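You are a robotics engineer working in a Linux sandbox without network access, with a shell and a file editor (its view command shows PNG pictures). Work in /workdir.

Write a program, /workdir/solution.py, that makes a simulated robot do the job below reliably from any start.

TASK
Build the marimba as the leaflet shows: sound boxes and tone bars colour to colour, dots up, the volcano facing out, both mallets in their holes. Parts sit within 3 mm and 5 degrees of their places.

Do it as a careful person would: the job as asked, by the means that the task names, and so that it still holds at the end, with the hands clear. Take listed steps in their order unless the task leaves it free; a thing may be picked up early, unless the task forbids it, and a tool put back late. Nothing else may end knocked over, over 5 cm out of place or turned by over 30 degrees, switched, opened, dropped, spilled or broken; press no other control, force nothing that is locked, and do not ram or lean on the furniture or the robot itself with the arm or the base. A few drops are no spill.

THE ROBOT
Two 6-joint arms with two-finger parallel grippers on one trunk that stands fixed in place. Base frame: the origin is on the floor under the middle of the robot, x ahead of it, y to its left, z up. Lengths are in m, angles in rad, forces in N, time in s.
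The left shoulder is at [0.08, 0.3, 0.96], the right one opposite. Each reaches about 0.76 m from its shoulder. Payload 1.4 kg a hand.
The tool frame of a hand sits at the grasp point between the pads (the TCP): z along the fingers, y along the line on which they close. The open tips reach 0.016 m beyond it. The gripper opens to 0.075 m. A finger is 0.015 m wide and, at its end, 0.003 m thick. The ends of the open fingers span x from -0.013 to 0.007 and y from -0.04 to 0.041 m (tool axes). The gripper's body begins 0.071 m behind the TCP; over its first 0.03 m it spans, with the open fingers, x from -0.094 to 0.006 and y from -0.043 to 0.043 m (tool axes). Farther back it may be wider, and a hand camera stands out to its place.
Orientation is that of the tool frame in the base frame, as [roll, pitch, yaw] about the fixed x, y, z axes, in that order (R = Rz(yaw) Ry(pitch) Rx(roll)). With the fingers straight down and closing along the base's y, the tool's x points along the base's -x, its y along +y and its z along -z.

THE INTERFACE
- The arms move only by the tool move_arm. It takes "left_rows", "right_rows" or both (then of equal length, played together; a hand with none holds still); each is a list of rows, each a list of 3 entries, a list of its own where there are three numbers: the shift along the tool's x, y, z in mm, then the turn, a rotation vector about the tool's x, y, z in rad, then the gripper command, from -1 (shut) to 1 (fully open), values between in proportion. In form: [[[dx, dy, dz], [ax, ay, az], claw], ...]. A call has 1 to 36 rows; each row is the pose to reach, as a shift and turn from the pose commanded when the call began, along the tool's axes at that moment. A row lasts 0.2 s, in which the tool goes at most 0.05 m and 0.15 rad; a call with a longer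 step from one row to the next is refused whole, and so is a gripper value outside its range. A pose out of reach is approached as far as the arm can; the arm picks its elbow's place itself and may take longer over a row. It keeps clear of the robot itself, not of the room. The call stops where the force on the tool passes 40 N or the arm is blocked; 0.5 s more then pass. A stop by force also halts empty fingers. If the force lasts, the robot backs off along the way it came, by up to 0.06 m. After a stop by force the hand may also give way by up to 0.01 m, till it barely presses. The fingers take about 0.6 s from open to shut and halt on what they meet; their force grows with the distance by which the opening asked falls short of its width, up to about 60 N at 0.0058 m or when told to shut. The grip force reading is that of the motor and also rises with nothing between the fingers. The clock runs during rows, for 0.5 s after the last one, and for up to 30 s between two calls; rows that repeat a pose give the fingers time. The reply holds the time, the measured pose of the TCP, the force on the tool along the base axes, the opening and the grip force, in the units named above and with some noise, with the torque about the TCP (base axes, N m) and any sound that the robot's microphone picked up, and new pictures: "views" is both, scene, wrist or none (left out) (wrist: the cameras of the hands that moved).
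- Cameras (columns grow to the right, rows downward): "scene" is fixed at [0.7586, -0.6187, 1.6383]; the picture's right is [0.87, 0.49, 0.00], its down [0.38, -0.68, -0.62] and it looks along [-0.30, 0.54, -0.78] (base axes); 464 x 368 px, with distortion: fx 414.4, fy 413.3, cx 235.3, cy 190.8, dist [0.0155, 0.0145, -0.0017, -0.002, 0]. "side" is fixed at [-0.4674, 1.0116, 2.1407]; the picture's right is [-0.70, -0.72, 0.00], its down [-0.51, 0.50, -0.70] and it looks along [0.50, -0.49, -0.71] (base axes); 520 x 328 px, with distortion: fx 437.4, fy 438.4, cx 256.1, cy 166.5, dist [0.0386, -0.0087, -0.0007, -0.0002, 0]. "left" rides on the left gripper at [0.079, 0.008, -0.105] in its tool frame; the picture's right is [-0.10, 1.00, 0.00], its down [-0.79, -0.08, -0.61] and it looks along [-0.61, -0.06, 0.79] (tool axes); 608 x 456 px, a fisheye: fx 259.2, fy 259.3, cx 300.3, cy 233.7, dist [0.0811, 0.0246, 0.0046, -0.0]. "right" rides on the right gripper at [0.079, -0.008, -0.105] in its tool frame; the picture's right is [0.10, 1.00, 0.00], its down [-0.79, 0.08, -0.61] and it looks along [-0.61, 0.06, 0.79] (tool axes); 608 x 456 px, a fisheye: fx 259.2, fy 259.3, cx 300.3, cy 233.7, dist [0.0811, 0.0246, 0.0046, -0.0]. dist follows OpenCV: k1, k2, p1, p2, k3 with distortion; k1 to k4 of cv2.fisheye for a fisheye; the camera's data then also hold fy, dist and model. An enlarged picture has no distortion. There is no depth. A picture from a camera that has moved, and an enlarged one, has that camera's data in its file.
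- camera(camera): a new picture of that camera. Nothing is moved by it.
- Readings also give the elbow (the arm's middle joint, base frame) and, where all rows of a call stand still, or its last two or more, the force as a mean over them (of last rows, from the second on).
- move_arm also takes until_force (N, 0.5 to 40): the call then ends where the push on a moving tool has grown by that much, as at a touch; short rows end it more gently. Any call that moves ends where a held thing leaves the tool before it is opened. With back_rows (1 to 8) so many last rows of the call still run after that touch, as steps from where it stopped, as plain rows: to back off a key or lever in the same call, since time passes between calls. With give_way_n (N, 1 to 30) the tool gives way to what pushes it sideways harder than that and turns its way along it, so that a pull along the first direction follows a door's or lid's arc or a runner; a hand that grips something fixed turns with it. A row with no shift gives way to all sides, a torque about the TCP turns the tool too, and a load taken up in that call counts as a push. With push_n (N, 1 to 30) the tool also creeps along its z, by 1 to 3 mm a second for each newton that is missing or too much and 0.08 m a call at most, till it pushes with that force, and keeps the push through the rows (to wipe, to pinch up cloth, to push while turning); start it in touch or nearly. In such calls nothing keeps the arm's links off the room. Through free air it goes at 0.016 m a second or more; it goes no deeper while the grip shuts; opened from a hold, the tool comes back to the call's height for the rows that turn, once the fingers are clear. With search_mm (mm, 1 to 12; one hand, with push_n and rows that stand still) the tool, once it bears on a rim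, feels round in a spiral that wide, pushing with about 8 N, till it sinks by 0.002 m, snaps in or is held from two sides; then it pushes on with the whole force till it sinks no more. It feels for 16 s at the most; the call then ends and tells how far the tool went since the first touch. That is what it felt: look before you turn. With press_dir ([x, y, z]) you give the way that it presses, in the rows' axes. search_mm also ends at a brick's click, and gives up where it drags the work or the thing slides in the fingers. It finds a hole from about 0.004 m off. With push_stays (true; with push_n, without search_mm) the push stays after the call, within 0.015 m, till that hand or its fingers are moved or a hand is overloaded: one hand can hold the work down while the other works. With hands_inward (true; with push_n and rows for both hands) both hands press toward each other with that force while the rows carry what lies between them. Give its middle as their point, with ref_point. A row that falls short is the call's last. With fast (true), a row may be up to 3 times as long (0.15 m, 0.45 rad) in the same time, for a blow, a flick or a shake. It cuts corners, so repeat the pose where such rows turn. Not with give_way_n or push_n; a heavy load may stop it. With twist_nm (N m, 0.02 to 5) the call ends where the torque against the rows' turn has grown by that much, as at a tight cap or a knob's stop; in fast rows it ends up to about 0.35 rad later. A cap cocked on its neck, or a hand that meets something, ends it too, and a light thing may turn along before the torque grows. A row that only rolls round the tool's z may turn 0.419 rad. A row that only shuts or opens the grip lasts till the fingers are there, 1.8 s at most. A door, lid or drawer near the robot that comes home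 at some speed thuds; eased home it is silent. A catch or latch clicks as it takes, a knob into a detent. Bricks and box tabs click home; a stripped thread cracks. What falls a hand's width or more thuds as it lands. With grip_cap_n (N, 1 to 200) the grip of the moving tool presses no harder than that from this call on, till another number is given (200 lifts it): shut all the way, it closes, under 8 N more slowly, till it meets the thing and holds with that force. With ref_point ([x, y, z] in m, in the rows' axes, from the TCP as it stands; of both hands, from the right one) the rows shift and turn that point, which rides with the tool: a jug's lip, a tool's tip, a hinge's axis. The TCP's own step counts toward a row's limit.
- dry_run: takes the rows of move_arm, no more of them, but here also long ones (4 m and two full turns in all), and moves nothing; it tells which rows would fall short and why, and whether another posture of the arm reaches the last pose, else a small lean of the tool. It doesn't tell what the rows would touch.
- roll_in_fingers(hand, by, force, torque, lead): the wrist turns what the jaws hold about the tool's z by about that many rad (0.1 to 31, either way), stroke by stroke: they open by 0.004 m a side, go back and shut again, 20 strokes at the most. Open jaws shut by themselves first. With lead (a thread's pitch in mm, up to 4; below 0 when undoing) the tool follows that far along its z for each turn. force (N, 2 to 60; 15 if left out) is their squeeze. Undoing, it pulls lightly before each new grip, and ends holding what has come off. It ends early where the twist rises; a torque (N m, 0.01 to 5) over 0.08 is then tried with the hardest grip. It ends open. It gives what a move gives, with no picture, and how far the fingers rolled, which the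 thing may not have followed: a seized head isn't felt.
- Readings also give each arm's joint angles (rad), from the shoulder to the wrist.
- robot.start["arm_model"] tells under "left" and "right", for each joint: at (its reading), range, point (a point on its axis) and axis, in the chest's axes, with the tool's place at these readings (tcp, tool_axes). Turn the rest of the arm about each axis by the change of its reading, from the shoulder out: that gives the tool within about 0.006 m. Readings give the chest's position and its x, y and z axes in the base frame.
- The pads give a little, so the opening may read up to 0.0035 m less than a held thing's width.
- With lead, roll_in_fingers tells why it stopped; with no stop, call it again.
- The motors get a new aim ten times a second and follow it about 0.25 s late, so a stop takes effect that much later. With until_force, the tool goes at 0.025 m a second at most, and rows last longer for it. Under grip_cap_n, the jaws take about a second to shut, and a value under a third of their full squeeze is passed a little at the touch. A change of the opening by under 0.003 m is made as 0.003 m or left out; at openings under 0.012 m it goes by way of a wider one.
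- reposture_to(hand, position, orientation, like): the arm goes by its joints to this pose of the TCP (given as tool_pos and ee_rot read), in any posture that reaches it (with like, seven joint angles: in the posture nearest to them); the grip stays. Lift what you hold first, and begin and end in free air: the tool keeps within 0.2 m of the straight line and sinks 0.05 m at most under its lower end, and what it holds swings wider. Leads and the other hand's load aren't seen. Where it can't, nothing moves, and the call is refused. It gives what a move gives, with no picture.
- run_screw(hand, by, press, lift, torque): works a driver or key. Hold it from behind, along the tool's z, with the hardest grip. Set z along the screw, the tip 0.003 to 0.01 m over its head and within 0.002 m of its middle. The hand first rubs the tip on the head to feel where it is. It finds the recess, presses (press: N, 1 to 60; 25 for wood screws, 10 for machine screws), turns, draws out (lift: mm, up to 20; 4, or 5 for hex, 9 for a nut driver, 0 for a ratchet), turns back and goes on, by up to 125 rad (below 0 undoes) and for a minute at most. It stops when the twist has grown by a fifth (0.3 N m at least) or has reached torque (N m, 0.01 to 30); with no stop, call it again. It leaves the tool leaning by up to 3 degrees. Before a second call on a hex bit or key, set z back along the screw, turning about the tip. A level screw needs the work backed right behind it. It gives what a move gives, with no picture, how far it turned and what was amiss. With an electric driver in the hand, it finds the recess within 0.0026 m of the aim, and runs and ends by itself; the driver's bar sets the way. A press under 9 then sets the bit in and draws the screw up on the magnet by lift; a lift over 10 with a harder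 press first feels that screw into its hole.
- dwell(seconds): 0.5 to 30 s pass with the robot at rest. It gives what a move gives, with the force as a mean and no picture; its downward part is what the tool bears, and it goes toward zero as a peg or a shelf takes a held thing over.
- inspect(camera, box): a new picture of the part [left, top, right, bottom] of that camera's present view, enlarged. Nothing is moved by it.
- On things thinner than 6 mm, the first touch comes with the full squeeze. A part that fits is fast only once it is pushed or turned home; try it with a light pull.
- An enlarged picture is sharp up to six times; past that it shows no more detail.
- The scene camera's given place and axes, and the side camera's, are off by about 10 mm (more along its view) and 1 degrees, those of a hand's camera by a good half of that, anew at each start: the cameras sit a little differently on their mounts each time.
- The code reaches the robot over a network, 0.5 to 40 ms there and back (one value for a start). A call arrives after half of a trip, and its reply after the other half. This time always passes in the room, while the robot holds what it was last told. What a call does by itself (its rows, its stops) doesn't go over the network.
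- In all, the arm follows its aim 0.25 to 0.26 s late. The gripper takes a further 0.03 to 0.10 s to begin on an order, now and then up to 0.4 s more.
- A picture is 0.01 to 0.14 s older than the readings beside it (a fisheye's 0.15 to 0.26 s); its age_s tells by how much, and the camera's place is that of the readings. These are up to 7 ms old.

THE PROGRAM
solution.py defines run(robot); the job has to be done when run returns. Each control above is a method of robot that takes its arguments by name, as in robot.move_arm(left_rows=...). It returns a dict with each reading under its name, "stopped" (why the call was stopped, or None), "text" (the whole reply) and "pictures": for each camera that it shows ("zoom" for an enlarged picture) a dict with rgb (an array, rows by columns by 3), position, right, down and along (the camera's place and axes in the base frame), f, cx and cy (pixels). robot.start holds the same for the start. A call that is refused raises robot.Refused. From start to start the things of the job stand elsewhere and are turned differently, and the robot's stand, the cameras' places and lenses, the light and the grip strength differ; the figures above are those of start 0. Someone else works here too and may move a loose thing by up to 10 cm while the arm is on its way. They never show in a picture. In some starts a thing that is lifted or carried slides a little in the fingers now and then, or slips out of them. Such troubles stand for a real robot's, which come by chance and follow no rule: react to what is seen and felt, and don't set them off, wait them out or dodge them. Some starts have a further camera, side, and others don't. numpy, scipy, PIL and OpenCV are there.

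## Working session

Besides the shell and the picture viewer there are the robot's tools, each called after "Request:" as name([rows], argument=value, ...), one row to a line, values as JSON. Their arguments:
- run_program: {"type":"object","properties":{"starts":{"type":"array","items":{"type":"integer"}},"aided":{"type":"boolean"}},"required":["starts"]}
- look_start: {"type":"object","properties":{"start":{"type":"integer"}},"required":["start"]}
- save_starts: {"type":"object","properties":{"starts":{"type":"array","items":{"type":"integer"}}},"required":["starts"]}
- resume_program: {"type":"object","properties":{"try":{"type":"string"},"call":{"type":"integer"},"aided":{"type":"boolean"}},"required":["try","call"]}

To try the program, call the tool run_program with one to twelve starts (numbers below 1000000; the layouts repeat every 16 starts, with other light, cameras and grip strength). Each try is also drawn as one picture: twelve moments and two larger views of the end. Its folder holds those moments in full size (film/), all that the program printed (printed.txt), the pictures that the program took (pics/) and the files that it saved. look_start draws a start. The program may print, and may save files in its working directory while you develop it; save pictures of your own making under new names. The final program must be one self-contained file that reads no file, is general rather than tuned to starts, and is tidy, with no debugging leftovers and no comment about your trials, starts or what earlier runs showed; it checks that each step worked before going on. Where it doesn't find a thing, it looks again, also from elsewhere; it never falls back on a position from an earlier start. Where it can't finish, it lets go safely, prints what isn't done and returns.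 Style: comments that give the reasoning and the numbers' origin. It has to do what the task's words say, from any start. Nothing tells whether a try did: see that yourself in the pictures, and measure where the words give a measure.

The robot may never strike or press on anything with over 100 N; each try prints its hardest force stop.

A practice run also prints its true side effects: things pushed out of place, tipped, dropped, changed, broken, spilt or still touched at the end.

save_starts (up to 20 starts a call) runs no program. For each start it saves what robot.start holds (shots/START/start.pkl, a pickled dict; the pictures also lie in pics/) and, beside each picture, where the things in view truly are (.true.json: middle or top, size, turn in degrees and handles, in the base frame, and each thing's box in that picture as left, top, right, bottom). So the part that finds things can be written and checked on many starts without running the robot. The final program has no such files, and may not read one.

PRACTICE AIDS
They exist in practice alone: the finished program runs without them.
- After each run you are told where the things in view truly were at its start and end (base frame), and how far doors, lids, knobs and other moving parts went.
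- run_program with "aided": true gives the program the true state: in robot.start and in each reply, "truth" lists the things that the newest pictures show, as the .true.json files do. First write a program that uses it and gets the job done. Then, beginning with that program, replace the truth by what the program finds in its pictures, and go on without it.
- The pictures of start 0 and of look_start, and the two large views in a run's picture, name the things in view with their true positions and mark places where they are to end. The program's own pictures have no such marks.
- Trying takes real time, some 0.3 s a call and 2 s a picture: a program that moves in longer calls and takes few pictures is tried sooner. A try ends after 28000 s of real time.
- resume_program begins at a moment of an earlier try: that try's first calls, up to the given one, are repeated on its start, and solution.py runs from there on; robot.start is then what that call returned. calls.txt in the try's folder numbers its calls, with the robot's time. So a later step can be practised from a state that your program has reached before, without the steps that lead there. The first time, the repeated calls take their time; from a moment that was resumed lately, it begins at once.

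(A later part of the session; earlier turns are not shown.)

```bash
cd /workdir; cat src/e_arm.py
```

```text
# ======================================================================================
# The arms: kinematics, a model of their errors, and moves that allow for joint friction
# ======================================================================================

# Link lengths and joint ranges (less a reserve for the friction allowance) from the robot's arm_model.
UPPER_ARM, FOREARM, ELBOW_KINK = 0.264, np.hypot(0.245, 0.06), np.arctan2(0.06, 0.245)
WRIST_LINK, WRIST_TO_TCP = 0.074, np.array([0.044, 0, 0.1663])
FINGERS_DOWN = np.diag([-1.0, 1.0, -1.0])
LOWEST = np.array([-1.7, -1.45, 0.46, -1.49, 0.27, -2.01])
HIGHEST = np.array([1.7, 1.98, 2.75, 1.49, 2.87, 2.01])
FULL_OPENING = 0.075

# How far each joint stays behind its aim (friction over stiffness), and each link behind its motor.
FRICTION, FRICTION_BY_LOAD = np.array([0.007, 0.011, 0.019, 0.023, 0.016, 0.014]), np.array([0, 0.0018, 0, 0, 0, 0])
DROOP = np.array([0, 0.0004, 0.0006, 0, 0, 0])
BACKLASH = np.array([0.0028, 0.0011, 0.0007, 0.0015, 0.0024, 0.0026])
# Friction at rest is a third higher than in motion, which makes for a least step of each joint.
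LEAST_STEP, JOINT_SETS = np.array([0.003, 0.012, 0.011, 0.007, 0.004, 0.006]), grid(*[(0, 1)] * 6)
STIFFNESS = np.array([80, 80, 80, 10, 10, 10])      # N m / rad, from the force readings against the lag

# The unknowns of an arm and their spread: the pose of its base, the joints' zeros, their sag
# per N m, the backlash, the camera's seat, and a remainder that changes as the joints move.
BASE, ZERO, SAG, LASH, SEAT, REST = (slice(k, k + 6) for k in range(0, 36, 6))
USUAL_ERRORS = np.concatenate([[0, 0, -0.002, 0, -0.013, 0], [0, 0, 0.007, 0, 0, 0], [0, 0.001, 0.0007, 0.005, 0.002, 0],
                               BACKLASH, [0.001, 0.0024, -0.0028, 0, 0, 0], np.zeros(6)])
ERROR_SPREAD = np.concatenate([[0.02, 0.02, 0.003, 0.007, 0.009, 0.015], [0.01, 0.009, 0.01, 0.033, 0.025, 0.03],
                               [1e-6, 0.0007, 0.0012, 0.004, 0.004, 0.002], [0.0004] * 6,
                               [0.004, 0.004, 0.009, 0.008, 0.008, 0.008], [0.0008] * 3 + [0.0015] * 3])


def chain(side, q):
    """A point on each joint's axis, the axes and the tool's pose. side: 1 right, -1 left."""
    q = np.asarray(q, float)
    pan = rz(side * q[..., 0])
    foot = np.broadcast_to([0.06, -0.3 * side, 0.96], q.shape[:-1] + (3,))
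    shoulder = foot + 0.02 * pan[..., 0]
    elbow = shoulder + UPPER_ARM * (pan @ ry(q[..., 1]))[..., 2]
    wrist = elbow + FOREARM * (pan @ ry(q[..., 1] + q[..., 2] - ELBOW_KINK))[..., 2]
    link = pan @ ry(q[..., 1:4].sum(-1) - np.pi)
    knuckle = wrist - WRIST_LINK * link[..., 2]
    R = link @ rx(side * (np.pi / 2 - q[..., 4])) @ rz(-side * q[..., 5]) @ FINGERS_DOWN
    axes = [side * pan[..., 2], pan[..., 1], pan[..., 1], pan[..., 1], -side * link[..., 0], side * R[..., 2]]
    return (np.stack([foot, shoulder, elbow, wrist, knuckle, knuckle], -2), np.stack(axes, -2),
            pose(R, knuckle + R @ WRIST_TO_TCP))


def joints_for(side, T):
    """The joint angles for tool poses, elbow up. Out of reach the elbow comes out straight."""
    R = T[..., :3, :3]
    knuckle = T[..., :3, 3] - R @ WRIST_TO_TCP - [0.06, -0.3 * side, 0.96]
    pan = np.arctan2(knuckle[..., 1], knuckle[..., 0])
    M = rz(-pan) @ R @ FINGERS_DOWN
    pitch = np.arctan2(M[..., 0, 2], M[..., 2, 2])
    out = norm(knuckle[..., :2]) - 0.02 + WRIST_LINK * np.sin(pitch)
    high = knuckle[..., 2] + WRIST_LINK * np.cos(pitch)
    bend = np.arccos(np.clip((out ** 2 + high ** 2 - UPPER_ARM ** 2 - FOREARM ** 2) / (2 * UPPER_ARM * FOREARM), -1, 1))
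    lean = np.arctan2(out, high) - np.arctan2(FOREARM * np.sin(bend), UPPER_ARM + FOREARM * np.cos(bend))
    return np.stack([side * pan, lean, bend + ELBOW_KINK, pitch + np.pi - lean - bend - ELBOW_KINK,
                     np.pi / 2 + side * np.arcsin(np.clip(M[..., 1, 2], -1, 1)),
                     -side * np.arctan2(M[..., 1, 0], M[..., 1, 1])], -1)


def weight_on_joints(side, q):
    """Torques of gravity (N m), for rough link masses: they only scale the sag."""
    points, axes, tool = chain(side, q)
    centres = np.concatenate([(points[..., 1:5, :] + points[..., 2:, :]) / 2,
                              spot(tool, (-0.035, 0, -0.1))[..., None, :]], -2)
    pulls = np.array([12.8, 9.8, 4.4, 3.9, 6.9]) * (np.arange(5) >= np.arange(6)[:, None] - 1)
    levers = pulls @ centres - pulls.sum(1)[:, None] * points
    return (np.cross(levers, -UP) * axes).sum(-1)


LINKS = FINGERS + [HAND, WRIST, FOREARM_LINK, UPPER_LINK]


def hand_poses(tool, opening):
    half = np.multiply.outer(opening, (0, 0.5, 0))
    return [tool @ shift(-half), tool @ shift(half), tool]


def link_poses(side, q, opening):
    points, _, tool = chain(side, q)
    pan, pitches = rz(side * q[..., 0]), np.cumsum(q[..., 1:4], -1)
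    return [*hand_poses(tool, opening),
            pose(pan @ ry(pitches[..., 2] - np.pi), points[..., 4, :]),
            pose(pan @ ry(pitches[..., 1]), points[..., 2, :]), pose(pan @ ry(pitches[..., 0]), points[..., 1, :])]


def twist_pose(twist):
    return pose(rexp(twist[3:]), twist[:3])


def twist_between(A, B):
    """Shift and turn, in the base's axes, that take pose A to pose B."""
    return np.concatenate([B[:3, 3] - A[:3, 3], rlog(B[:3, :3] @ A[:3, :3].T)])


def read_pose(reply, name):
    return pose(Rotation.from_euler("xyz", reply[name + "_ee_rot"]).as_matrix(), reply[name + "_tool_pos"])


class Setback(Exception):
    """A step didn't go as planned; the message says how."""


class Arm:
    """Joint angles called q are those that the links truly have; `motors` are those read."""

    def __init__(self, robot, name):
        self.robot, self.name, self.side = robot, name, 1 if name == "right" else -1
        self.errors, self.doubt = USUAL_ERRORS.copy(), np.diag(ERROR_SPREAD ** 2)
        self.mount = inv(read_pose(robot.start, name)) @ camera_pose(robot.start["pictures"][name])
        self.held, self.hold, self.last_seen, self.gain = None, None, np.zeros(6), None
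        self.lash, self.push, self.motors, self.adrift = np.zeros(6), np.zeros(6), None, False
        self.read(robot.start)
        self.aim, self.opening = self.motors.copy(), min(self.width, FULL_OPENING)

    def read(self, reply):
        """The angles come rounded to 0.001 rad; the finer reading of the TCP's place refines them."""
        motors = np.array(reply[self.name + "_joint angles"])[[0, 1, 3, 4, 5, 6]]
        points, axes, tool = chain(self.side, motors)
        slope = np.cross(axes, tool[:3, 3] - points)
        motors += slope @ np.linalg.solve(slope.T @ slope + 0.03 * np.eye(3), reply[self.name + "_tool_pos"] - tool[:3, 3])
        if self.motors is not None:
            self.lash = np.clip(self.lash + (motors - self.motors) / BACKLASH, -1, 1)
        self.motors, self.width = motors, reply[self.name + "_width"]
        self.carry_along()

    def carry_along(self):
        if self.held:
            self.held.T = self.tool @ self.hold

    # ---- where the links truly are

    def base(self, errors):
        foot = shift((0.06, -0.3 * self.side, 0.96))
        return foot @ twist_pose(errors[BASE]) @ inv(foot)

    def give(self, q, lash, errors):
        return errors[ZERO] + errors[REST] + errors[SAG] * weight_on_joints(self.side, q) - errors[LASH] * lash

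    @property
    def q(self):
        return self.motors + self.give(self.motors, self.lash, self.errors)

    @property
    def tool(self):
        return self.tool_at(self.q)

    @property
    def lens(self):
        """The camera's pose in the tool's frame."""
        return self.mount @ twist_pose(self.errors[SEAT])

    @property
    def lowest(self):
        return np.maximum(LOWEST + self.errors[ZERO], LOWEST - [1, 1, 0, 1, 1, 1])

    @property
    def highest(self):
        return HIGHEST + self.errors[ZERO]

    @property
    def load(self):
        return self.held and (self.held.shape, self.hold)

    def tool_at(self, q):
        return self.base(self.errors) @ chain(self.side, q)[2]

    def solve(self, T):
        """Joint angles for true tool poses, and how far (rad) they keep inside the joints' ranges."""
        q = joints_for(self.side, inv(self.base(self.errors)) @ T)
        return q, np.minimum(q - self.lowest, self.highest - q).min(-1)

    def links(self, q, opening):
        base = self.base(self.errors)
        return [Thing("robot", shape, base @ T) for shape, T in zip(LINKS, link_poses(self.side, q, opening))]

    def expect(self, view, on_hand=False):
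        """The freedom of a view of this arm's camera: against the room, or else against the hand."""
        motors, lash, _ = view.postures[self.name]
        keeps = np.ones(36)
        keeps[REST] = np.exp(-norm(motors - self.last_seen) / 0.15)
        self.errors, self.last_seen = self.errors * keeps, motors
        self.doubt = self.doubt * np.outer(keeps, keeps) + np.diag((1 - keeps ** 2) * ERROR_SPREAD ** 2)

        def camera(errors):
            own = self.errors if on_hand else errors
            tool = self.base(own) @ chain(self.side, motors + self.give(motors, lash, own))[2]
            return tool @ self.mount @ twist_pose(errors[SEAT])

        now = camera(self.errors)
        slope = np.transpose([twist_between(now, camera(self.errors + 1e-5 * change)) for change in np.eye(36)]) / 1e-5
        basis = np.linalg.cholesky(slope @ self.doubt @ slope.T + np.diag([0.0002] * 3 + [0.0006] * 3) ** 2)
        self.gain = self.doubt @ slope.T @ np.linalg.inv(basis).T
        return basis

    def learn(self, moved, covariance):
        """Kalman's update, from how a fit moved the view within the freedom that expect gave."""
        self.errors = self.errors + self.gain @ moved
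        self.doubt = self.doubt - self.gain @ (np.eye(6) - covariance) @ self.gain.T

    # ---- moving

    def send(self, aims, opening=None):
        """Play the motors' aims as rows, split where a row or a call would be too long.
        The jaws change only after a third of the way, when they have left the last tight place."""
        poses, last, before = [], self.aim, self.opening
        self.opening = before if opening is None else float(np.clip(opening, 0, FULL_OPENING))
        for aim in aims:
            far, turn = gap(*chain(self.side, [last, aim])[2])
            parts = int(max(far / 0.046, turn / 0.14)) + 1
            poses += [last + (aim - last) * (k + 1) / parts for k in range(parts)]
            last = aim
        claws = [2 * (before if k < len(poses) // 3 else self.opening) / FULL_OPENING - 1 for k in range(len(poses))]
        while poses:
            steps = inv(chain(self.side, self.aim)[2]) @ chain(self.side, poses[:36])[2]
            turns = rlog(steps[:, :3, :3])
            count = leading(norm(turns) < 2.9)
            rows = [[(step[:3, 3] / MM).tolist(), turn.tolist(), claw] for step, turn, claw in zip(steps[:count], turns, claws)]
            try:
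                reply = self.robot.move_arm(**{self.name + "_rows": rows})
            except self.robot.Refused as refusal:
                self.start_afresh()
                raise Setback(f"the {self.name} arm refused a move: {refusal}")
            self.aim, poses, claws = poses[count - 1], poses[count:], claws[count:]
            self.read(reply)
            short = gap(*chain(self.side, [self.aim, self.motors])[2])[0] if "out of reach" in reply["text"] else 0
            if reply["stopped"] or short or self.adrift:
                self.start_afresh()
            if reply["stopped"] or short > 0.025:
                raise Setback(f"the {self.name} arm was stopped: {reply['stopped'] or 'out of reach'}")
        return reply

    def start_afresh(self):
        """Rows count from the last commanded pose, which is unknown after a stop or a row that fell short;
        so command the present one. If that is refused, it is tried again after the next move."""
        self.aim, self.push, tool = self.motors, np.zeros(6), chain(self.side, self.motors)[2]
        try:
            self.read(self.robot.reposture_to(hand=self.name, position=tool[:3, 3].tolist(), like=np.insert(self.aim, 2, 0).tolist(),
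                                              orientation=Rotation.from_matrix(tool[:3, :3]).as_euler("xyz").tolist()))
            self.adrift = False
        except self.robot.Refused:
            self.adrift = True
        TRACE('afresh', self.name, self.adrift)

    def grip(self, opening):
        """The motors are let off meanwhile, so that the fingers can centre on what they meet."""
        return self.send([self.motors] * 2, opening)

    def aim_for(self, q, push, share):
        weight = weight_on_joints(self.side, q)
        return (q - self.give(q, push, self.errors) - DROOP * weight
                + share * (FRICTION + FRICTION_BY_LOAD * np.abs(weight)) * push)

    def follow(self, path, opening=None, rest=1, force=(0, 0, 0)):
        """Go through the joint angles of path, one a row. Each motor is aimed beyond its goal by most
        of its friction, the way it is going, so that it arrives just short and needn't turn back;
        and by what it gives when the fingertips exert `force`."""
        aims, last, aim = [], self.q, self.motors
        travel = np.zeros(6)
        for q in path:
            moving = np.abs(q - last) > LEAST_STEP / 3
            way = np.where(moving | (np.sign(q - last) == self.push), np.sign(q - last), 0)
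            travel = np.where(way * travel < 0, 0, travel) + np.abs(way) * (q - last)
            aim = np.where(way, self.aim_for(q, way, 0.95), aim)
            self.push, last = np.where(way, way, self.push), np.where(way, q, last)
            joints, axes, tool = chain(self.side, q)
            aims.append(aim + np.cross(axes, tool[:3, 3] - joints) @ force / STIFFNESS)
        reply = self.send(aims + aims[-1:] * rest, opening)
        self.lash = np.where(np.abs(travel) > 0.02, np.sign(travel), self.lash)
        self.carry_along()
        return reply

    def glide(self, goal, step=0.008, **options):
        """Go straight to a pose of the tool, ever slower at the end, or the joints would overshoot and stick."""
        far, turn = gap(self.tool, goal)
        far, left = max(far, 0.15 * turn, 2 * MM), np.append(0, np.cumsum(np.minimum(MM * 2.0 ** np.arange(99), step)))
        left = left[:np.searchsorted(left, far) + 1]
        q = self.solve(blend(self.tool, goal, 1 - left[-2::-1] / left[-1]))[0]
        return self.follow(np.clip(q, self.lowest - 0.04, self.highest + 0.02), **options)

    def settle(self, goal, points, within, loose=None, tries=3):
        """Bring some points of the tool's frame to where they are at the pose `goal`; gives the miss. A joint
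        sticks until it is asked for a least step, so only those are moved that are worth it, and one that
        stayed stuck is pushed harder. A miss along `loose` (a direction) doesn't count."""
        weights, share = np.eye(3) - (0 if loose is None else np.outer(loose, loose)), np.ones(6)
        while True:
            joints, axes, tool = chain(self.side, self.q)
            slope = np.cross(axes, carry(tool, points)[:, None] - joints) @ weights / np.sqrt(len(points))
            slope = np.vstack([np.hstack(slope).T, 0.02 * axes.T])
            misses = (carry(goal, points) - carry(self.tool, points)) @ weights
            wanted = np.append(misses / np.sqrt(len(points)), 0.02 * twist_between(self.tool, goal)[3:])
            steps = np.linalg.pinv(slope * JOINT_SETS[:, None]) @ wanted * JOINT_SETS
            scatter = np.maximum(0.35 * LEAST_STEP, LEAST_STEP - np.abs(steps)) * JOINT_SETS * norm(slope.T)
            step = steps[(norm(steps @ slope.T - wanted) ** 2 + norm(scatter) ** 2 + norm(steps * LEVERS / 8) ** 2).argmin()]
            if not tries or not step.any() or norm(misses).max() < within:
                return norm(misses).max()
            before, self.push, tries = self.motors, np.sign(step), tries - 1
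            self.send([np.where(step, self.aim_for(self.q + part * step, self.push, share), before) for part in (0, 0.5, 1)])
            share = np.where(np.abs(self.motors - before) < 0.25 * np.abs(step), share + 0.17, 1)

    def haul(self, move, press):
        """Push something over the table, or drag it while bearing down on it with `press` N. The drag is taken
        to be 0.4 of the press, then corrected by how far the hand stays behind: it gives 6 mm for each newton."""
        force = -press * UP
        if press:
            self.glide(shift(-3 * MM * UP) @ self.tool, force=force)
        start, count, force = self.tool, int(norm(move) / 0.013) + 1, force + 0.4 * press * unit(move)
        for share in np.minimum(np.arange(1, count + 7) / count, 1):
            goal = shift(share * move) @ start
            reply = self.follow(np.linspace(self.q, self.solve(goal)[0], 4)[1:], force=force)
            miss = (goal - self.tool)[:3, 3]
            TRACE('haul', miss * 1000, force, reply[self.name + '_force'])
            force = np.append(np.clip(force + 130 * miss, -16, 16)[:2], -press)
            if miss[2] > 8 * MM or (share == 1 and miss @ unit(move) < 4 * MM):
                break
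        return (self.tool - start)[:3, 3] * [1, 1, 0]
```

```bash
cd /workdir; cat src/f_find.py
```

```text
# ======================================================================================
# Finding things: poses are tried out against the colours of many pictures at once
# ======================================================================================

class Evidence:
    """What some views show that a scene doesn't account for."""

    def __init__(self, views, scene):
        self.charts = [(view, *view.chart(scene)) for view in views]

    def near(self, point, most):
        """Keep the views that show that place best."""
        def worth(chart):
            points = point + grid(*[(-0.025, 0, 0.025)] * 3)
            return self.read(chart, points.T, 0)[0].size / max(norm(chart[0].eye - point) / chart[0].f, 0.0007) ** 0.5

        chosen = Evidence([], [])
        chosen.charts = sorted(self.charts, key=worth, reverse=True)[:most]
        return chosen

    @staticmethod
    def read(chart, points, paints, normals=None, rivals=()):
        """For those of the points (3, n) that are in sight: their index, the gain in log odds if they had
        these paints rather than the scene's or a rival one, and how squarely and closely they are seen."""
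        view, depth, expected = chart
        sight = points - view.eye[:, None].astype(np.float32)
        x, y, z = view.T[:3, :3].T.astype(np.float32) @ sight
        scale = view.f / np.maximum(z, 1e-3)
        u, v = x * scale + np.float32(view.centre[0] + 0.5), y * scale + np.float32(view.centre[1] + 0.5)
        facing = np.ones_like(z) if normals is None else -(normals * sight).sum(0)
        index = np.nonzero((z > 0.03) & (u > 0) & (u < view.size[0]) & (v > 0) & (v < view.size[1]) & (facing > 0))[0]
        u, v, far = u[index].astype(int), v[index].astype(int), np.sqrt(x[index] ** 2 + y[index] ** 2 + z[index] ** 2)
        cell = v // view.CELL * depth.shape[1] + u // view.CELL
        # Where rivals are named, only the known counts as a background: the room may have any colour.
        clear = (far < depth.ravel()[cell] + 0.004) & (depth.ravel()[cell] < (5 if rivals else 10))
        index, far, codes = index[clear], far[clear], view.codes[v[clear], u[clear]]
        gain = (ODDS[codes, paints if np.isscalar(paints) else paints[index]]
                - np.max([ODDS[codes, other] for other in (expected.ravel()[cell[clear]], *rivals)], 0))
        return index, gain, facing[index] / far * np.minimum(1, (0.0012 * view.f / far) ** 2)

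    def score(self, shape, T, count=150):
        """For poses (n, 4, 4): the gain summed over the surface in sight, and that surface (cm2)."""
        skin, R = shape.skin[:count], T[:, :3, :3].astype(np.float32)
        points = np.moveaxis(R @ skin.T.astype(np.float32) + T[:, :3, 3:].astype(np.float32), 1, 0).reshape(3, -1)
        normals = np.moveaxis(R @ shape.skin_normals[:count].T.astype(np.float32), 1, 0).reshape(3, -1)
        paints, total, seen = np.tile(shape.skin_paints[:count], len(T)), 0, 0
        for chart in self.charts:
            index, gain, weight = self.read(chart, points, paints, normals)
            total = total + np.bincount(index // len(skin), gain * weight, len(T))
            seen = seen + np.bincount(index // len(skin), weight, len(T))
        return np.array([total, seen]) * shape.area * 1e4 / len(skin)

    def lead(self, thing, paint):
        """By how much a note's colour fits a thing's patches of it better than the table, wood or another note's."""
        if paint >= len(COLOURS):
            return 1.0
        patch = thing.shape.skin_paints == paint
        points = carry(thing.T, thing.shape.skin[patch]).T
        normals = thing.T[:3, :3] @ thing.shape.skin_normals[patch].T
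        rivals = [paint, PAINT["table"], PAINT["wood"]] + list(range(len(COLOURS)))
        sums = np.array([[(gain @ weight, weight.sum()) for _, gain, weight in
                          (self.read(chart, points, rival, normals) for chart in self.charts)] for rival in rivals]).sum(1)
        return (sums[0, 0] - sums[np.not_equal(rivals, paint), 0].max()) / (sums[0, 1] + 1)

    def spots(self, paint, points, count):
        """The points that look most like a paint from all sides, at least 35 mm apart."""
        heat, found, columns = np.zeros(len(points)), [], np.ascontiguousarray(points.T, np.float32)
        for chart in self.charts:
            index, gain, _ = self.read(chart, columns, paint, rivals=(PAINT["unknown"], PAINT["wood"]))
            heat[index] += np.where(gain > 0, gain, 0.6 * gain)
        while len(found) < count and heat.max() > 0:
            found.append(points[heat.argmax()])
            heat[norm(points - found[-1]) < 0.035] = 0
        return found

    def climb(self, shape, T, shifts, turns, count=150, rounds=6, tries=120):
        """Cross-entropy search for a better pose, never sunk into the table."""
        rng, spread = np.random.default_rng(0), np.concatenate([np.broadcast_to(shifts, 3), np.broadcast_to(turns, 3)])
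        for _ in range(rounds):
            twists = rng.standard_normal((tries, 6)) * spread * (np.arange(tries) > 0)[:, None]
            middle = spot(T, shape.middle)
            trials = pose(rexp(twists[:, 3:]), middle + twists[:, :3]) @ shift(-middle) @ T
            if spread[2]:
                trials[:, 2, 3] += np.maximum(TABLE_TOP - carry(trials, shape.hull)[..., 2].min(1), 0)
            order = np.argsort(-self.score(shape, trials, count)[0])
            T, spread = trials[order[0]], 0.3 * spread + 0.55 * np.sqrt((twists[order[:tries // 8]] ** 2).mean(0))
        return T


def flat_poses(xs, ys, yaws):
    x, y, yaw = grid(xs, ys, yaws).T
    return pose(rz(yaw), np.c_[x, y, np.full(len(x), TABLE_TOP)])


def sliding(things, shifts, turn):
    """The freedom of things that lie on the table."""
    return Freedom(things, shift(things[0].centre), (shifts, shifts, 0), (0, 0, turn))


def distinct(poses, scores, count, shape, apart):
    """The best poses whose points lie, on average, at least `apart` from those of a better one."""
    chosen, points, scores = [], carry(poses, shape.skin[:12]), np.array(scores, float)
    while len(chosen) < count and np.isfinite(scores.max()):
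        best = scores.argmax()
        chosen.append(poses[best])
        scores[norm(points - points[best]).mean(1) < apart] = -np.inf
    return chosen


def flat_guesses(evidence, shape, poses, count, step):
    """The best few of many poses on the table, each improved."""
    scores = np.concatenate([evidence.score(shape, part, 80)[0] for part in np.array_split(poses, len(poses) // 1500 + 1)])
    return [evidence.climb(shape, T, (step, step, 0), (0, 0, step / shape.radius), 400, tries=40)
            for T in distinct(poses, scores, count, shape, 3 * step)]


def loose_guesses(evidence, shape, paint, places, count=3):
    """Likely poses of a small part that has a patch of this paint, in any attitude. Most parts
    lie on the table or stand upright, so most of the poses tried do."""
    rng, guesses = np.random.default_rng(0), []
    marks = shape.skin[shape.skin_paints == paint]
    sides = np.array([np.eye(3), np.eye(3), rx(np.pi), rx(np.pi / 2), rx(-np.pi / 2), ry(np.pi / 2), ry(-np.pi / 2)])
    for place in evidence.spots(paint, places, count):
        local = evidence.near(place, 7)
        level = rz(rng.uniform(0, 2 * np.pi, 1100)) @ sides[rng.integers(len(sides), size=1100)]
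        R = np.concatenate([level, Rotation.random(900, rng).as_matrix()])
        poses = pose(R, place - np.einsum("nij,nj->ni", R, marks[rng.integers(len(marks), size=len(R))]))
        height = carry(poses, shape.hull)[..., 2].min(1) - TABLE_TOP
        poses[:, 2, 3] -= height * ((height < 0) | (np.arange(len(R)) < len(level)) & (height < 0.012))
        scores = local.score(shape, poses, 60)[0] - 1e6 * (height < -0.012)
        guesses += [(score, local, T) for T in distinct(poses, scores, 4, shape, 0.015)
                    for score in local.score(shape, T[None])[0]]
    guesses.sort(key=lambda guess: -guess[0])
    return [local.climb(shape, T, 0.005, 0.15) for _, local, T in guesses[:2 * count]]


def lain_down(thing):
    """If a thing is close to lying on a side of its hull, on the table, that very pose."""
    shape, R = thing.shape, thing.T[:3, :3]
    down = R @ shape.sides[(shape.sides @ R[2]).argmin()]
    T = shift(thing.centre) @ pose(rexp(np.cross(down, -UP))) @ shift(-thing.centre) @ thing.T
    T[2, 3] += TABLE_TOP - carry(T, shape.hull)[:, 2].min()
    return T if down[2] < -0.95 and norm(carry(T, shape.hull) - carry(thing.T, shape.hull)).max() < 0.007 else None


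def polish(thing, views, scene, flat=False):
    """Fit a thing's edges in the views that show it best. Lying flat is far likelier than nearly so."""
    scene = [other for other in scene if other is not thing] + [thing]
    sized = [(len(Edges(view, [thing], scene, spacing=12)), k) for k, view in enumerate(views)
             if view.holds(view.project(thing.centre)[0], -thing.shape.radius * view.f / 0.2)]
    views = [views[k] for size, k in sorted(sized, reverse=True)[:6] if size > 4]
    if not views:
        return 0.0
    turn, tilted = 0.003 / thing.shape.radius, (-1, None)
    if not flat:
        fit(views, [thing], scene, [Freedom([thing], shift(thing.centre), 0.003, 1.5 * turn)])
        tilted, level = (match(views, thing, scene)[0], thing.T), lain_down(thing)
        if level is None:
            return tilted[0]
        thing.T = level
    fit(views, [thing], scene, [sliding([thing], 0.004 if flat else 0.002, turn)])
    agreement = match(views, thing, scene)[0]
    if agreement < tilted[0] - 0.12:
        agreement, thing.T = tilted
    return agreement


def choose(thing, guesses, views, evidence, scene, flat=False):
    """Move a thing to the guess that fits best in colours and edges; gives its mean gain and its match."""
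    results = [(-np.inf, 0, 0, thing.T)]
    if guesses:
        scores = evidence.score(thing.shape, np.array(guesses), 400)[0]
        good = scores >= scores.max() - 0.4 * abs(scores.max())
        for T in distinct(np.array(guesses)[good], scores[good], 4, thing.shape, 0.004):
            thing.T = T
            edges = polish(thing, views, scene, flat)
            total, seen = evidence.score(thing.shape, thing.T[None], 600)[:, 0]
            results.append((total * (edges + 0.2) ** np.sign(total), total / (seen + 5), edges, thing.T))
    _, gain, edges, thing.T = max(results, key=lambda result: result[0])
    return gain, edges
```

```bash
cd /workdir; sed -n 1,290p src/g_world.py
```

```text
# ======================================================================================
# The world as the program knows it
# ======================================================================================

BAR_NAMES, BOX_NAMES = [f"{colour} bar" for colour in COLOURS], [f"{colour} box" for colour in COLOURS]
MALLET_NAMES = ["first mallet", "second mallet"]
# Each loose part with the paint that gives it away. The plainest colours come first, since a part
# that is found no longer misleads the search for the others.
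PARTS = {names[k]: (shapes[k], COLOURS[k]) for names, shapes in ((BOX_NAMES, BOXES), (BAR_NAMES, BARS))
         for k in (3, 4, 5, 6, 7, 2, 0, 1)}
PARTS.update({"panel": (PANEL, "pine"), **{name: (MALLET, "head") for name in MALLET_NAMES}})

# Where each part belongs, in the frame's axes. A collar rests on the deck and a bar on the rails.
SEATS = {name: seat(slot_x(k), 0, DECK + 20 - box_length(k) / 2) for k, name in enumerate(BOX_NAMES)}
SEATS["panel"] = seat(0, -81.3, SILL + 33.5)
SEATS.update({name: seat(slot_x(k), 0, RAIL + 7.7) for k, name in enumerate(BAR_NAMES)})
SEATS.update({name: seat(222, y, MALLET_FOOT) for name, y in zip(MALLET_NAMES, (32, -32))})

# Joint angles, the same for either arm: out of the way at the side, and a round of outlooks that
# keep the hand above everything and between them show the arm's half of the table from all sides.
HOME = np.array([-0.9, -0.1, 1.6, 1.4, 1.57, 0])
OUTLOOKS = np.array([[-0.05, 0.04, 1.73, 1.22, 1.99, -0.78], [-0.21, 0.33, 1.3, 1.11, 1.53, -1.38],
                     [0.06, 0.38, 1.2, 1.22, 1.34, -1.66], [0.42, 0.62, 1.1, 0.91, 1.89, -1.96],
                     [0.72, 0.49, 1.23, 1.44, 2.0, -1.96], [0.88, 0.2, 1.57, 1.3, 1.79, -1.96],
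                     [0.08, -0.22, 1.97, 0.93, 1.31, -0.48], [0.32, -0.16, 1.86, 1.04, 1.19, 1.1],
                     [-0.54, -0.18, 2.07, 1.44, 0.95, 0.67]])
PAST_FINGERS = [110, 45, 490, 300]      # the part of a hand camera's picture that the hand leaves free
WORK_AREA = np.array([[0.13, -0.66], [0.87, 0.66]])
GOOD_MATCH = 0.5                        # right poses reach 0.6 to 0.9, wrong ones stay under 0.4


def table_gains(views):
    """Gains for a camera's red, green and blue that make the bare table mid grey."""
    colours = []
    for view in views:
        pixels = grid(*(np.arange(4, side - 4, 8) for side in view.size))
        rays = view.rays(pixels)
        x, y, _ = (view.eye + rays * ((TABLE_TOP - view.eye[2]) / np.minimum(rays[:, 2:], -1e-3))).T
        bare = (x > 0.3) & (x < 0.85) & (np.abs(y) < 0.6) & (trace(view.eye, rays, view.riders + view.others)[1] < 0)
        colours.append(view.raw[tuple(pixels[bare].astype(int).T[::-1])])
    colours = np.vstack(colours).astype(float)
    colours = colours[(colours.min(1) > 0.62 * colours.max(1)) & (colours[:, 1] > 60)]
    shadow, paper = np.percentile(colours[:, 1], (30, 75))
    return PAINTS["table"] / np.median(colours[(colours[:, 1] >= shadow) & (colours[:, 1] <= paper)], 0)


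def places_within(low, high):
    """Points at which a coloured patch of a part may be: on the table, in the rack or on the frame."""
    low, high = np.maximum(low, WORK_AREA[0]), np.minimum(high, WORK_AREA[1])
    heights = TABLE_TOP + MM * np.array([12, 27, 45, 65, 85, 105, 125, 145, 165, 185])
    return grid(np.arange(low[0], high[0], 0.009), np.arange(low[1], high[1], 0.009), heights)


class World:
    """The frame's first found pose defines the base frame; the arms' error models take up the rest."""

    def __init__(self, robot):
        self.robot = robot
        self.arms = {name: Arm(robot, name) for name in ("left", "right")}
        self.things = {"trunk": Thing("trunk", TRUNK, np.eye(4)), "table": Thing("table", TABLE, shift((0.14, 0, TABLE_TOP)))}
        self.gains, self.mounts = {}, {}        # each camera's white balance, and the fixed ones' true poses
        self.seated, self.suspects = set(), set()
        self.attempt, self.failures = None, []  # a thing, and the tool's pose in its axes: now, and where that went wrong

    def __getitem__(self, name):
        return self.things[name]

    @property
    def scene(self):
        return list(self.things.values())

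    def other(self, arm):
        return self.arms["left" if arm.name == "right" else "right"]

    def holder(self, thing):
        return next((arm for arm in self.arms.values() if arm.held is thing), None)

    def group(self, thing):
        """A thing, and those that go along when it slides."""
        if thing.name == "frame":
            return [thing] + [self[name] for name in self.seated]
        panel = self.things.get("panel")
        stands = thing.name == "stand" and panel and norm(spot(thing.T @ IN_STAND, PANEL.middle) - panel.centre) < 0.03
        return [thing, panel] if stands and not self.holder(panel) else [thing]

    def is_home(self, name):
        """Whether a part sits in its seat, to within what the task allows."""
        if name not in self.things or self.holder(self[name]):
            return False
        thing, home = self[name], self["frame"].T @ SEATS[name]
        R = home[:3, :3].T @ thing.T[:3, :3]
        along = 1 if name in MALLET_NAMES else R[0, 0] if name == "panel" else abs(R[0, 0])
        return norm(thing.centre - spot(home, thing.shape.middle)) < 3 * MM and min(along, R[2, 2]) > np.cos(5 * DEG)

    def shunning(self, thing, tools):
        """A price for poses of the tool, in a thing's axes, that are like those that failed on it."""
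        unlike = [norm(traits(tools) - traits(tool)) for failed, tool in self.failures if failed.name == thing.name]
        return sum((1.5 * np.exp(-far ** 2 / 4) for far in unlike), np.zeros(len(tools)))

    def space(self, arm, without=(), other=None):
        """What is in an arm's way; `other` is a posture to reckon the other arm in."""
        mate = self.other(arm)
        links = mate.links(mate.q if other is None else other, mate.width)
        for link in links if mate.held and other is None else ():
            link.T = mate.held.T @ inv(mate.tool @ mate.hold) @ link.T     # the hand is where its load was seen
        things = [thing for thing in self.scene if thing is not arm.held and thing not in without]
        return Space(arm, things + links, self["table"].T[0, 3])

    def travel(self, arm, q, opening=None, rest=1):
        opening = arm.opening if opening is None else opening
        arm.follow(Route(self.space(arm), arm.q, q, arm.width if arm.held else opening, arm.load).rows(), opening, rest)

    def back_out(self, arm):
        """Leave a tight place by the best straight way."""
        space = self.space(arm)
        room = min(space.room(arm.q[None], arm.width)[0], space.load_room(arm.q[None], arm.load)[0] if arm.held else 1)
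        way = room < 2 * MM and space.way_out(arm.tool, arm.width, arm.load)
        if way:
            arm.glide(shift(way.direction * way.length) @ arm.tool)

    def park(self, arm):
        if np.abs(arm.q - HOME).max() > 0.1:
            self.travel(arm, HOME)

    # ---- pictures

    def picture(self, camera, box):
        reply = self.robot.inspect(camera=camera, box=[int(side) for side in box])
        postures = {name: (arm.motors, arm.lash, arm.width) for name, arm in self.arms.items()}
        view = View(reply["pictures"]["zoom"], camera, postures, self.gains.get(camera, 1))
        view.T = self.mounts.get(camera, view.T)
        return self.put_arms(view)

    def put_arms(self, view):
        """Tell a view where the robot's links were when it was taken."""
        view.riders, view.others = [], []
        for name, (motors, lash, width) in view.postures.items():
            arm = self.arms[name]
            links = arm.links(motors + arm.give(motors, lash, arm.errors), width)
            if name == view.camera:
                view.T, view.riders = links[2].T @ arm.lens, links[:3]
            else:
                view.others += links
        return view

    def freedom_of(self, view, on_hand=False):
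        basis = self.arms[view.camera].expect(view, on_hand)
        freedom = Freedom([self.put_arms(view)], view.T)
        freedom.basis, freedom.members = basis, [view] if on_hand else freedom.members
        return freedom

    def tiles(self, camera):
        """The work area as a fixed camera sees it, in pictures about half a metre wide."""
        whole = View(self.robot.start["pictures"][camera])
        corners = whole.project(grid((0.17, 0.87), (-0.6, 0.6), (TABLE_TOP, TABLE_TOP + 0.06)))[0]
        low, high = np.maximum(corners.min(0), 0), np.minimum(corners.max(0), whole.size)
        counts = np.maximum(np.round((high - low) * norm(whole.eye - [0.5, 0, TABLE_TOP]) / (0.5 * whole.f)), 1)
        step = (high - low) / counts
        return [self.picture(camera, np.r_[np.maximum(low + k * step - 6, 0), np.minimum(low + (k + 1) * step + 6, whole.size)])
                for k in grid(*map(np.arange, counts))]

    def close_ups(self, point, reach=0.12):
        """Pictures of a place by those fixed cameras that have a clear sight of some of it."""
        views, links = [], [link for arm in self.arms.values() for link in arm.links(arm.q, arm.width)]
        for camera, T in self.mounts.items():
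            whole, points = View(self.robot.start["pictures"][camera]), point + grid(*[(-0.04, 0, 0.04)] * 2, [0])
            whole.T = T
            (pixel, depth), sight = whole.project(point), points - whole.eye
            if whole.holds(pixel, 10) and (trace(whole.eye, unit(sight), links)[0] > norm(sight)).mean() > 0.3:
                half = max(reach * whole.f / depth, whole.size[0] / 12)
                views.append(self.picture(camera, np.r_[np.maximum(pixel - half, 0), np.minimum(pixel + half, whole.size)]))
        return views

    def survey(self):
        """Pictures of the whole table, by the fixed cameras and from the arms' outlooks. A low hand rises first."""
        for arm in self.arms.values():
            if arm.tool[2, 3] < 1:
                rise = shift(np.outer(np.linspace(0, 1.02 - arm.tool[2, 3], 6)[1:], UP)) @ arm.tool
                arm.follow(np.clip(arm.solve(rise)[0], arm.lowest, arm.highest))
        for arm in self.arms.values():
            self.park(arm)
        views = [view for camera in ("scene", "side") if camera in self.robot.start["pictures"] for view in self.tiles(camera)]
        for arm in self.arms.values():
            for q in OUTLOOKS:
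                self.travel(arm, q, FULL_OPENING)
                views.append(self.picture(arm.name, PAST_FINGERS))
            self.park(arm)
        return views

    # ---- the first look round

    def take_stock(self, views):
        """Find the frame, calibrate the cameras on it, then find everything else."""
        cameras = {view.camera: [other for other in views if other.camera == view.camera] for view in views}
        for camera, own in cameras.items():
            self.gains[camera] = table_gains(own)
            for view in own:
                view.balance(self.gains[camera])
        self.find_frame(cameras)
        views = []
        for camera, own in cameras.items():
            views += self.calibrate(self.arms[camera], own) if camera in self.arms else self.register(own)
        for view in views:
            if view.camera not in self.arms:
                self.put_arms(view)
        self["trunk"].T = shift(np.mean([arm.errors[BASE][:3] for arm in self.arms.values()], 0))
        self.find_furniture(views)
        self.find_parts(PARTS, views, places_within(*WORK_AREA))
        for arm in self.arms.values():
            for view in cameras[arm.name][::3]:
                self.find_fingers(arm, view)
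        return views

    def find_frame(self, cameras):
        """Colours from all sides place it roughly. Then single pictures, each fitted to the edges by
        itself since no camera's pose is known well yet, vote on which end is which and where it is."""
        evidence, frame = Evidence(sum(cameras.values(), []), self.scene), Thing("frame", FRAME, None)
        poses = flat_poses(np.arange(0.3, 0.8, 0.025), np.arange(-0.35, 0.36, 0.025), np.arange(0, 360, 9) * DEG)
        guesses = np.array(flat_guesses(evidence, FRAME, poses, 6, 0.015))
        frame.T = guess = guesses[evidence.score(FRAME, guesses, 1000)[0].argmax()]
        self.things["frame"], votes = frame, []
        voters = [view for camera, own in cameras.items() for view in self.by_frame_seen(own)[:3 if camera in self.arms else 1]]
        for frame.T in (guess, guess @ shift(FRAME.middle) @ HALF_TURN @ shift(-FRAME.middle)):
            votes.append([])
            for view in voters:
                eye, freedom = view.T, Freedom([view], shift(frame.centre), 0.014, (0.03, 0.03, 0.045))
                fit_roughly([view], [frame], self.scene, [freedom], 1500, 10)
                fit([view], [frame], self.scene, [freedom])
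                agreement, count = match([view], frame, self.scene)
                if agreement > GOOD_MATCH and count > 80:
                    votes[-1].append((agreement - GOOD_MATCH, eye @ inv(view.T) @ frame.T))
                view.T = eye
                self.put_arms(view)
        votes = max(votes, key=lambda votes: sum(weight for weight, _ in votes))
        if not votes:
            raise Setback("the frame isn't in sight")
        mean = sum(weight * T for weight, T in votes)
        frame.T = flat_poses(*mean[:2, 3:] / mean[3, 3], [heading(mean)])[0]

    def by_frame_seen(self, views):
        return sorted(views, key=lambda view: -(~Edges(view, [self["frame"]], self.scene).plain).sum())

    def register(self, views):
        """Correct a fixed camera's pose (given to about 10 mm and 1 degree) by the frame's edges."""
        frame, freedom = self["frame"], Freedom(views, views[0].T, 0.012, 0.018)
        fit_roughly(views, [frame], self.scene, [freedom], 1500, 10)
        fit(views, [frame], self.scene, [freedom])
        if match(views, frame, self.scene)[0] < GOOD_MATCH + 0.05:
            return []
        self.mounts[views[0].camera] = views[0].T
        return views

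    def calibrate(self, arm, views):
        """Learn an arm's errors from its pictures of the frame, those that show the most of it first."""
        frame, left = self["frame"], self.by_frame_seen(views)
        for view in left + left:
            if view in left:
                freedoms = [self.freedom_of(view)]
                if norm(freedoms[0].basis[3:]).max() > 0.012:
                    fit_roughly([view], [frame], self.scene, freedoms, 1500, 10)
                fit([view], [frame], self.scene, freedoms)
                covariance = fit_finely([view], [frame], self.scene, freedoms, (3, 2))
                agreement, count = match([view], frame, self.scene)
                if agreement > GOOD_MATCH and count > 40:
                    arm.learn(freedoms[0].moved, covariance)
                    left.remove(view)
        if len(left) > len(views) - 3:
            raise Setback(f"the {arm.name} hand's camera can't be matched to the frame")
        for view in left:
            self.freedom_of(view)
        return views

    def find_fingers(self, arm, view):
        """The fingers in a hand camera's picture tell how that camera sits on the hand."""
        freedom = self.freedom_of(view, on_hand=True)
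        covariance = fit([view], view.riders[:2], self.scene, [freedom])
        TRACE('fingers', view, freedom.basis @ freedom.moved, [match([view], finger, self.scene) for finger in view.riders[:2]])
        if min(match([view], finger, self.scene)[0] for finger in view.riders[:2]) > GOOD_MATCH:
            arm.learn(freedom.moved, covariance)

    def find_furniture(self, views):
        """The table begins where a third of a line across the room is grey."""
        evidence, xs = Evidence(views, self.scene), np.arange(0.14, 0.45, 0.005)
        points = grid(xs, np.arange(-0.55, 0.55, 0.01), [TABLE_TOP])
        votes = [evidence.read(chart, points.T, PAINT["table"], rivals=[PAINT["unknown"]])[:2] for chart in evidence.charts]
        line, gain = (np.concatenate(column) for column in zip(*votes))
        line = line * len(xs) // len(points)
        self["table"].T[0, 3] = xs[np.argmax(np.bincount(line, gain >= 0, len(xs)) > np.bincount(line, None, len(xs)) / 3)]
        facing_robot = np.arange(-135, -44, 7.5) * DEG
        for name, shape, step, poses in (
```

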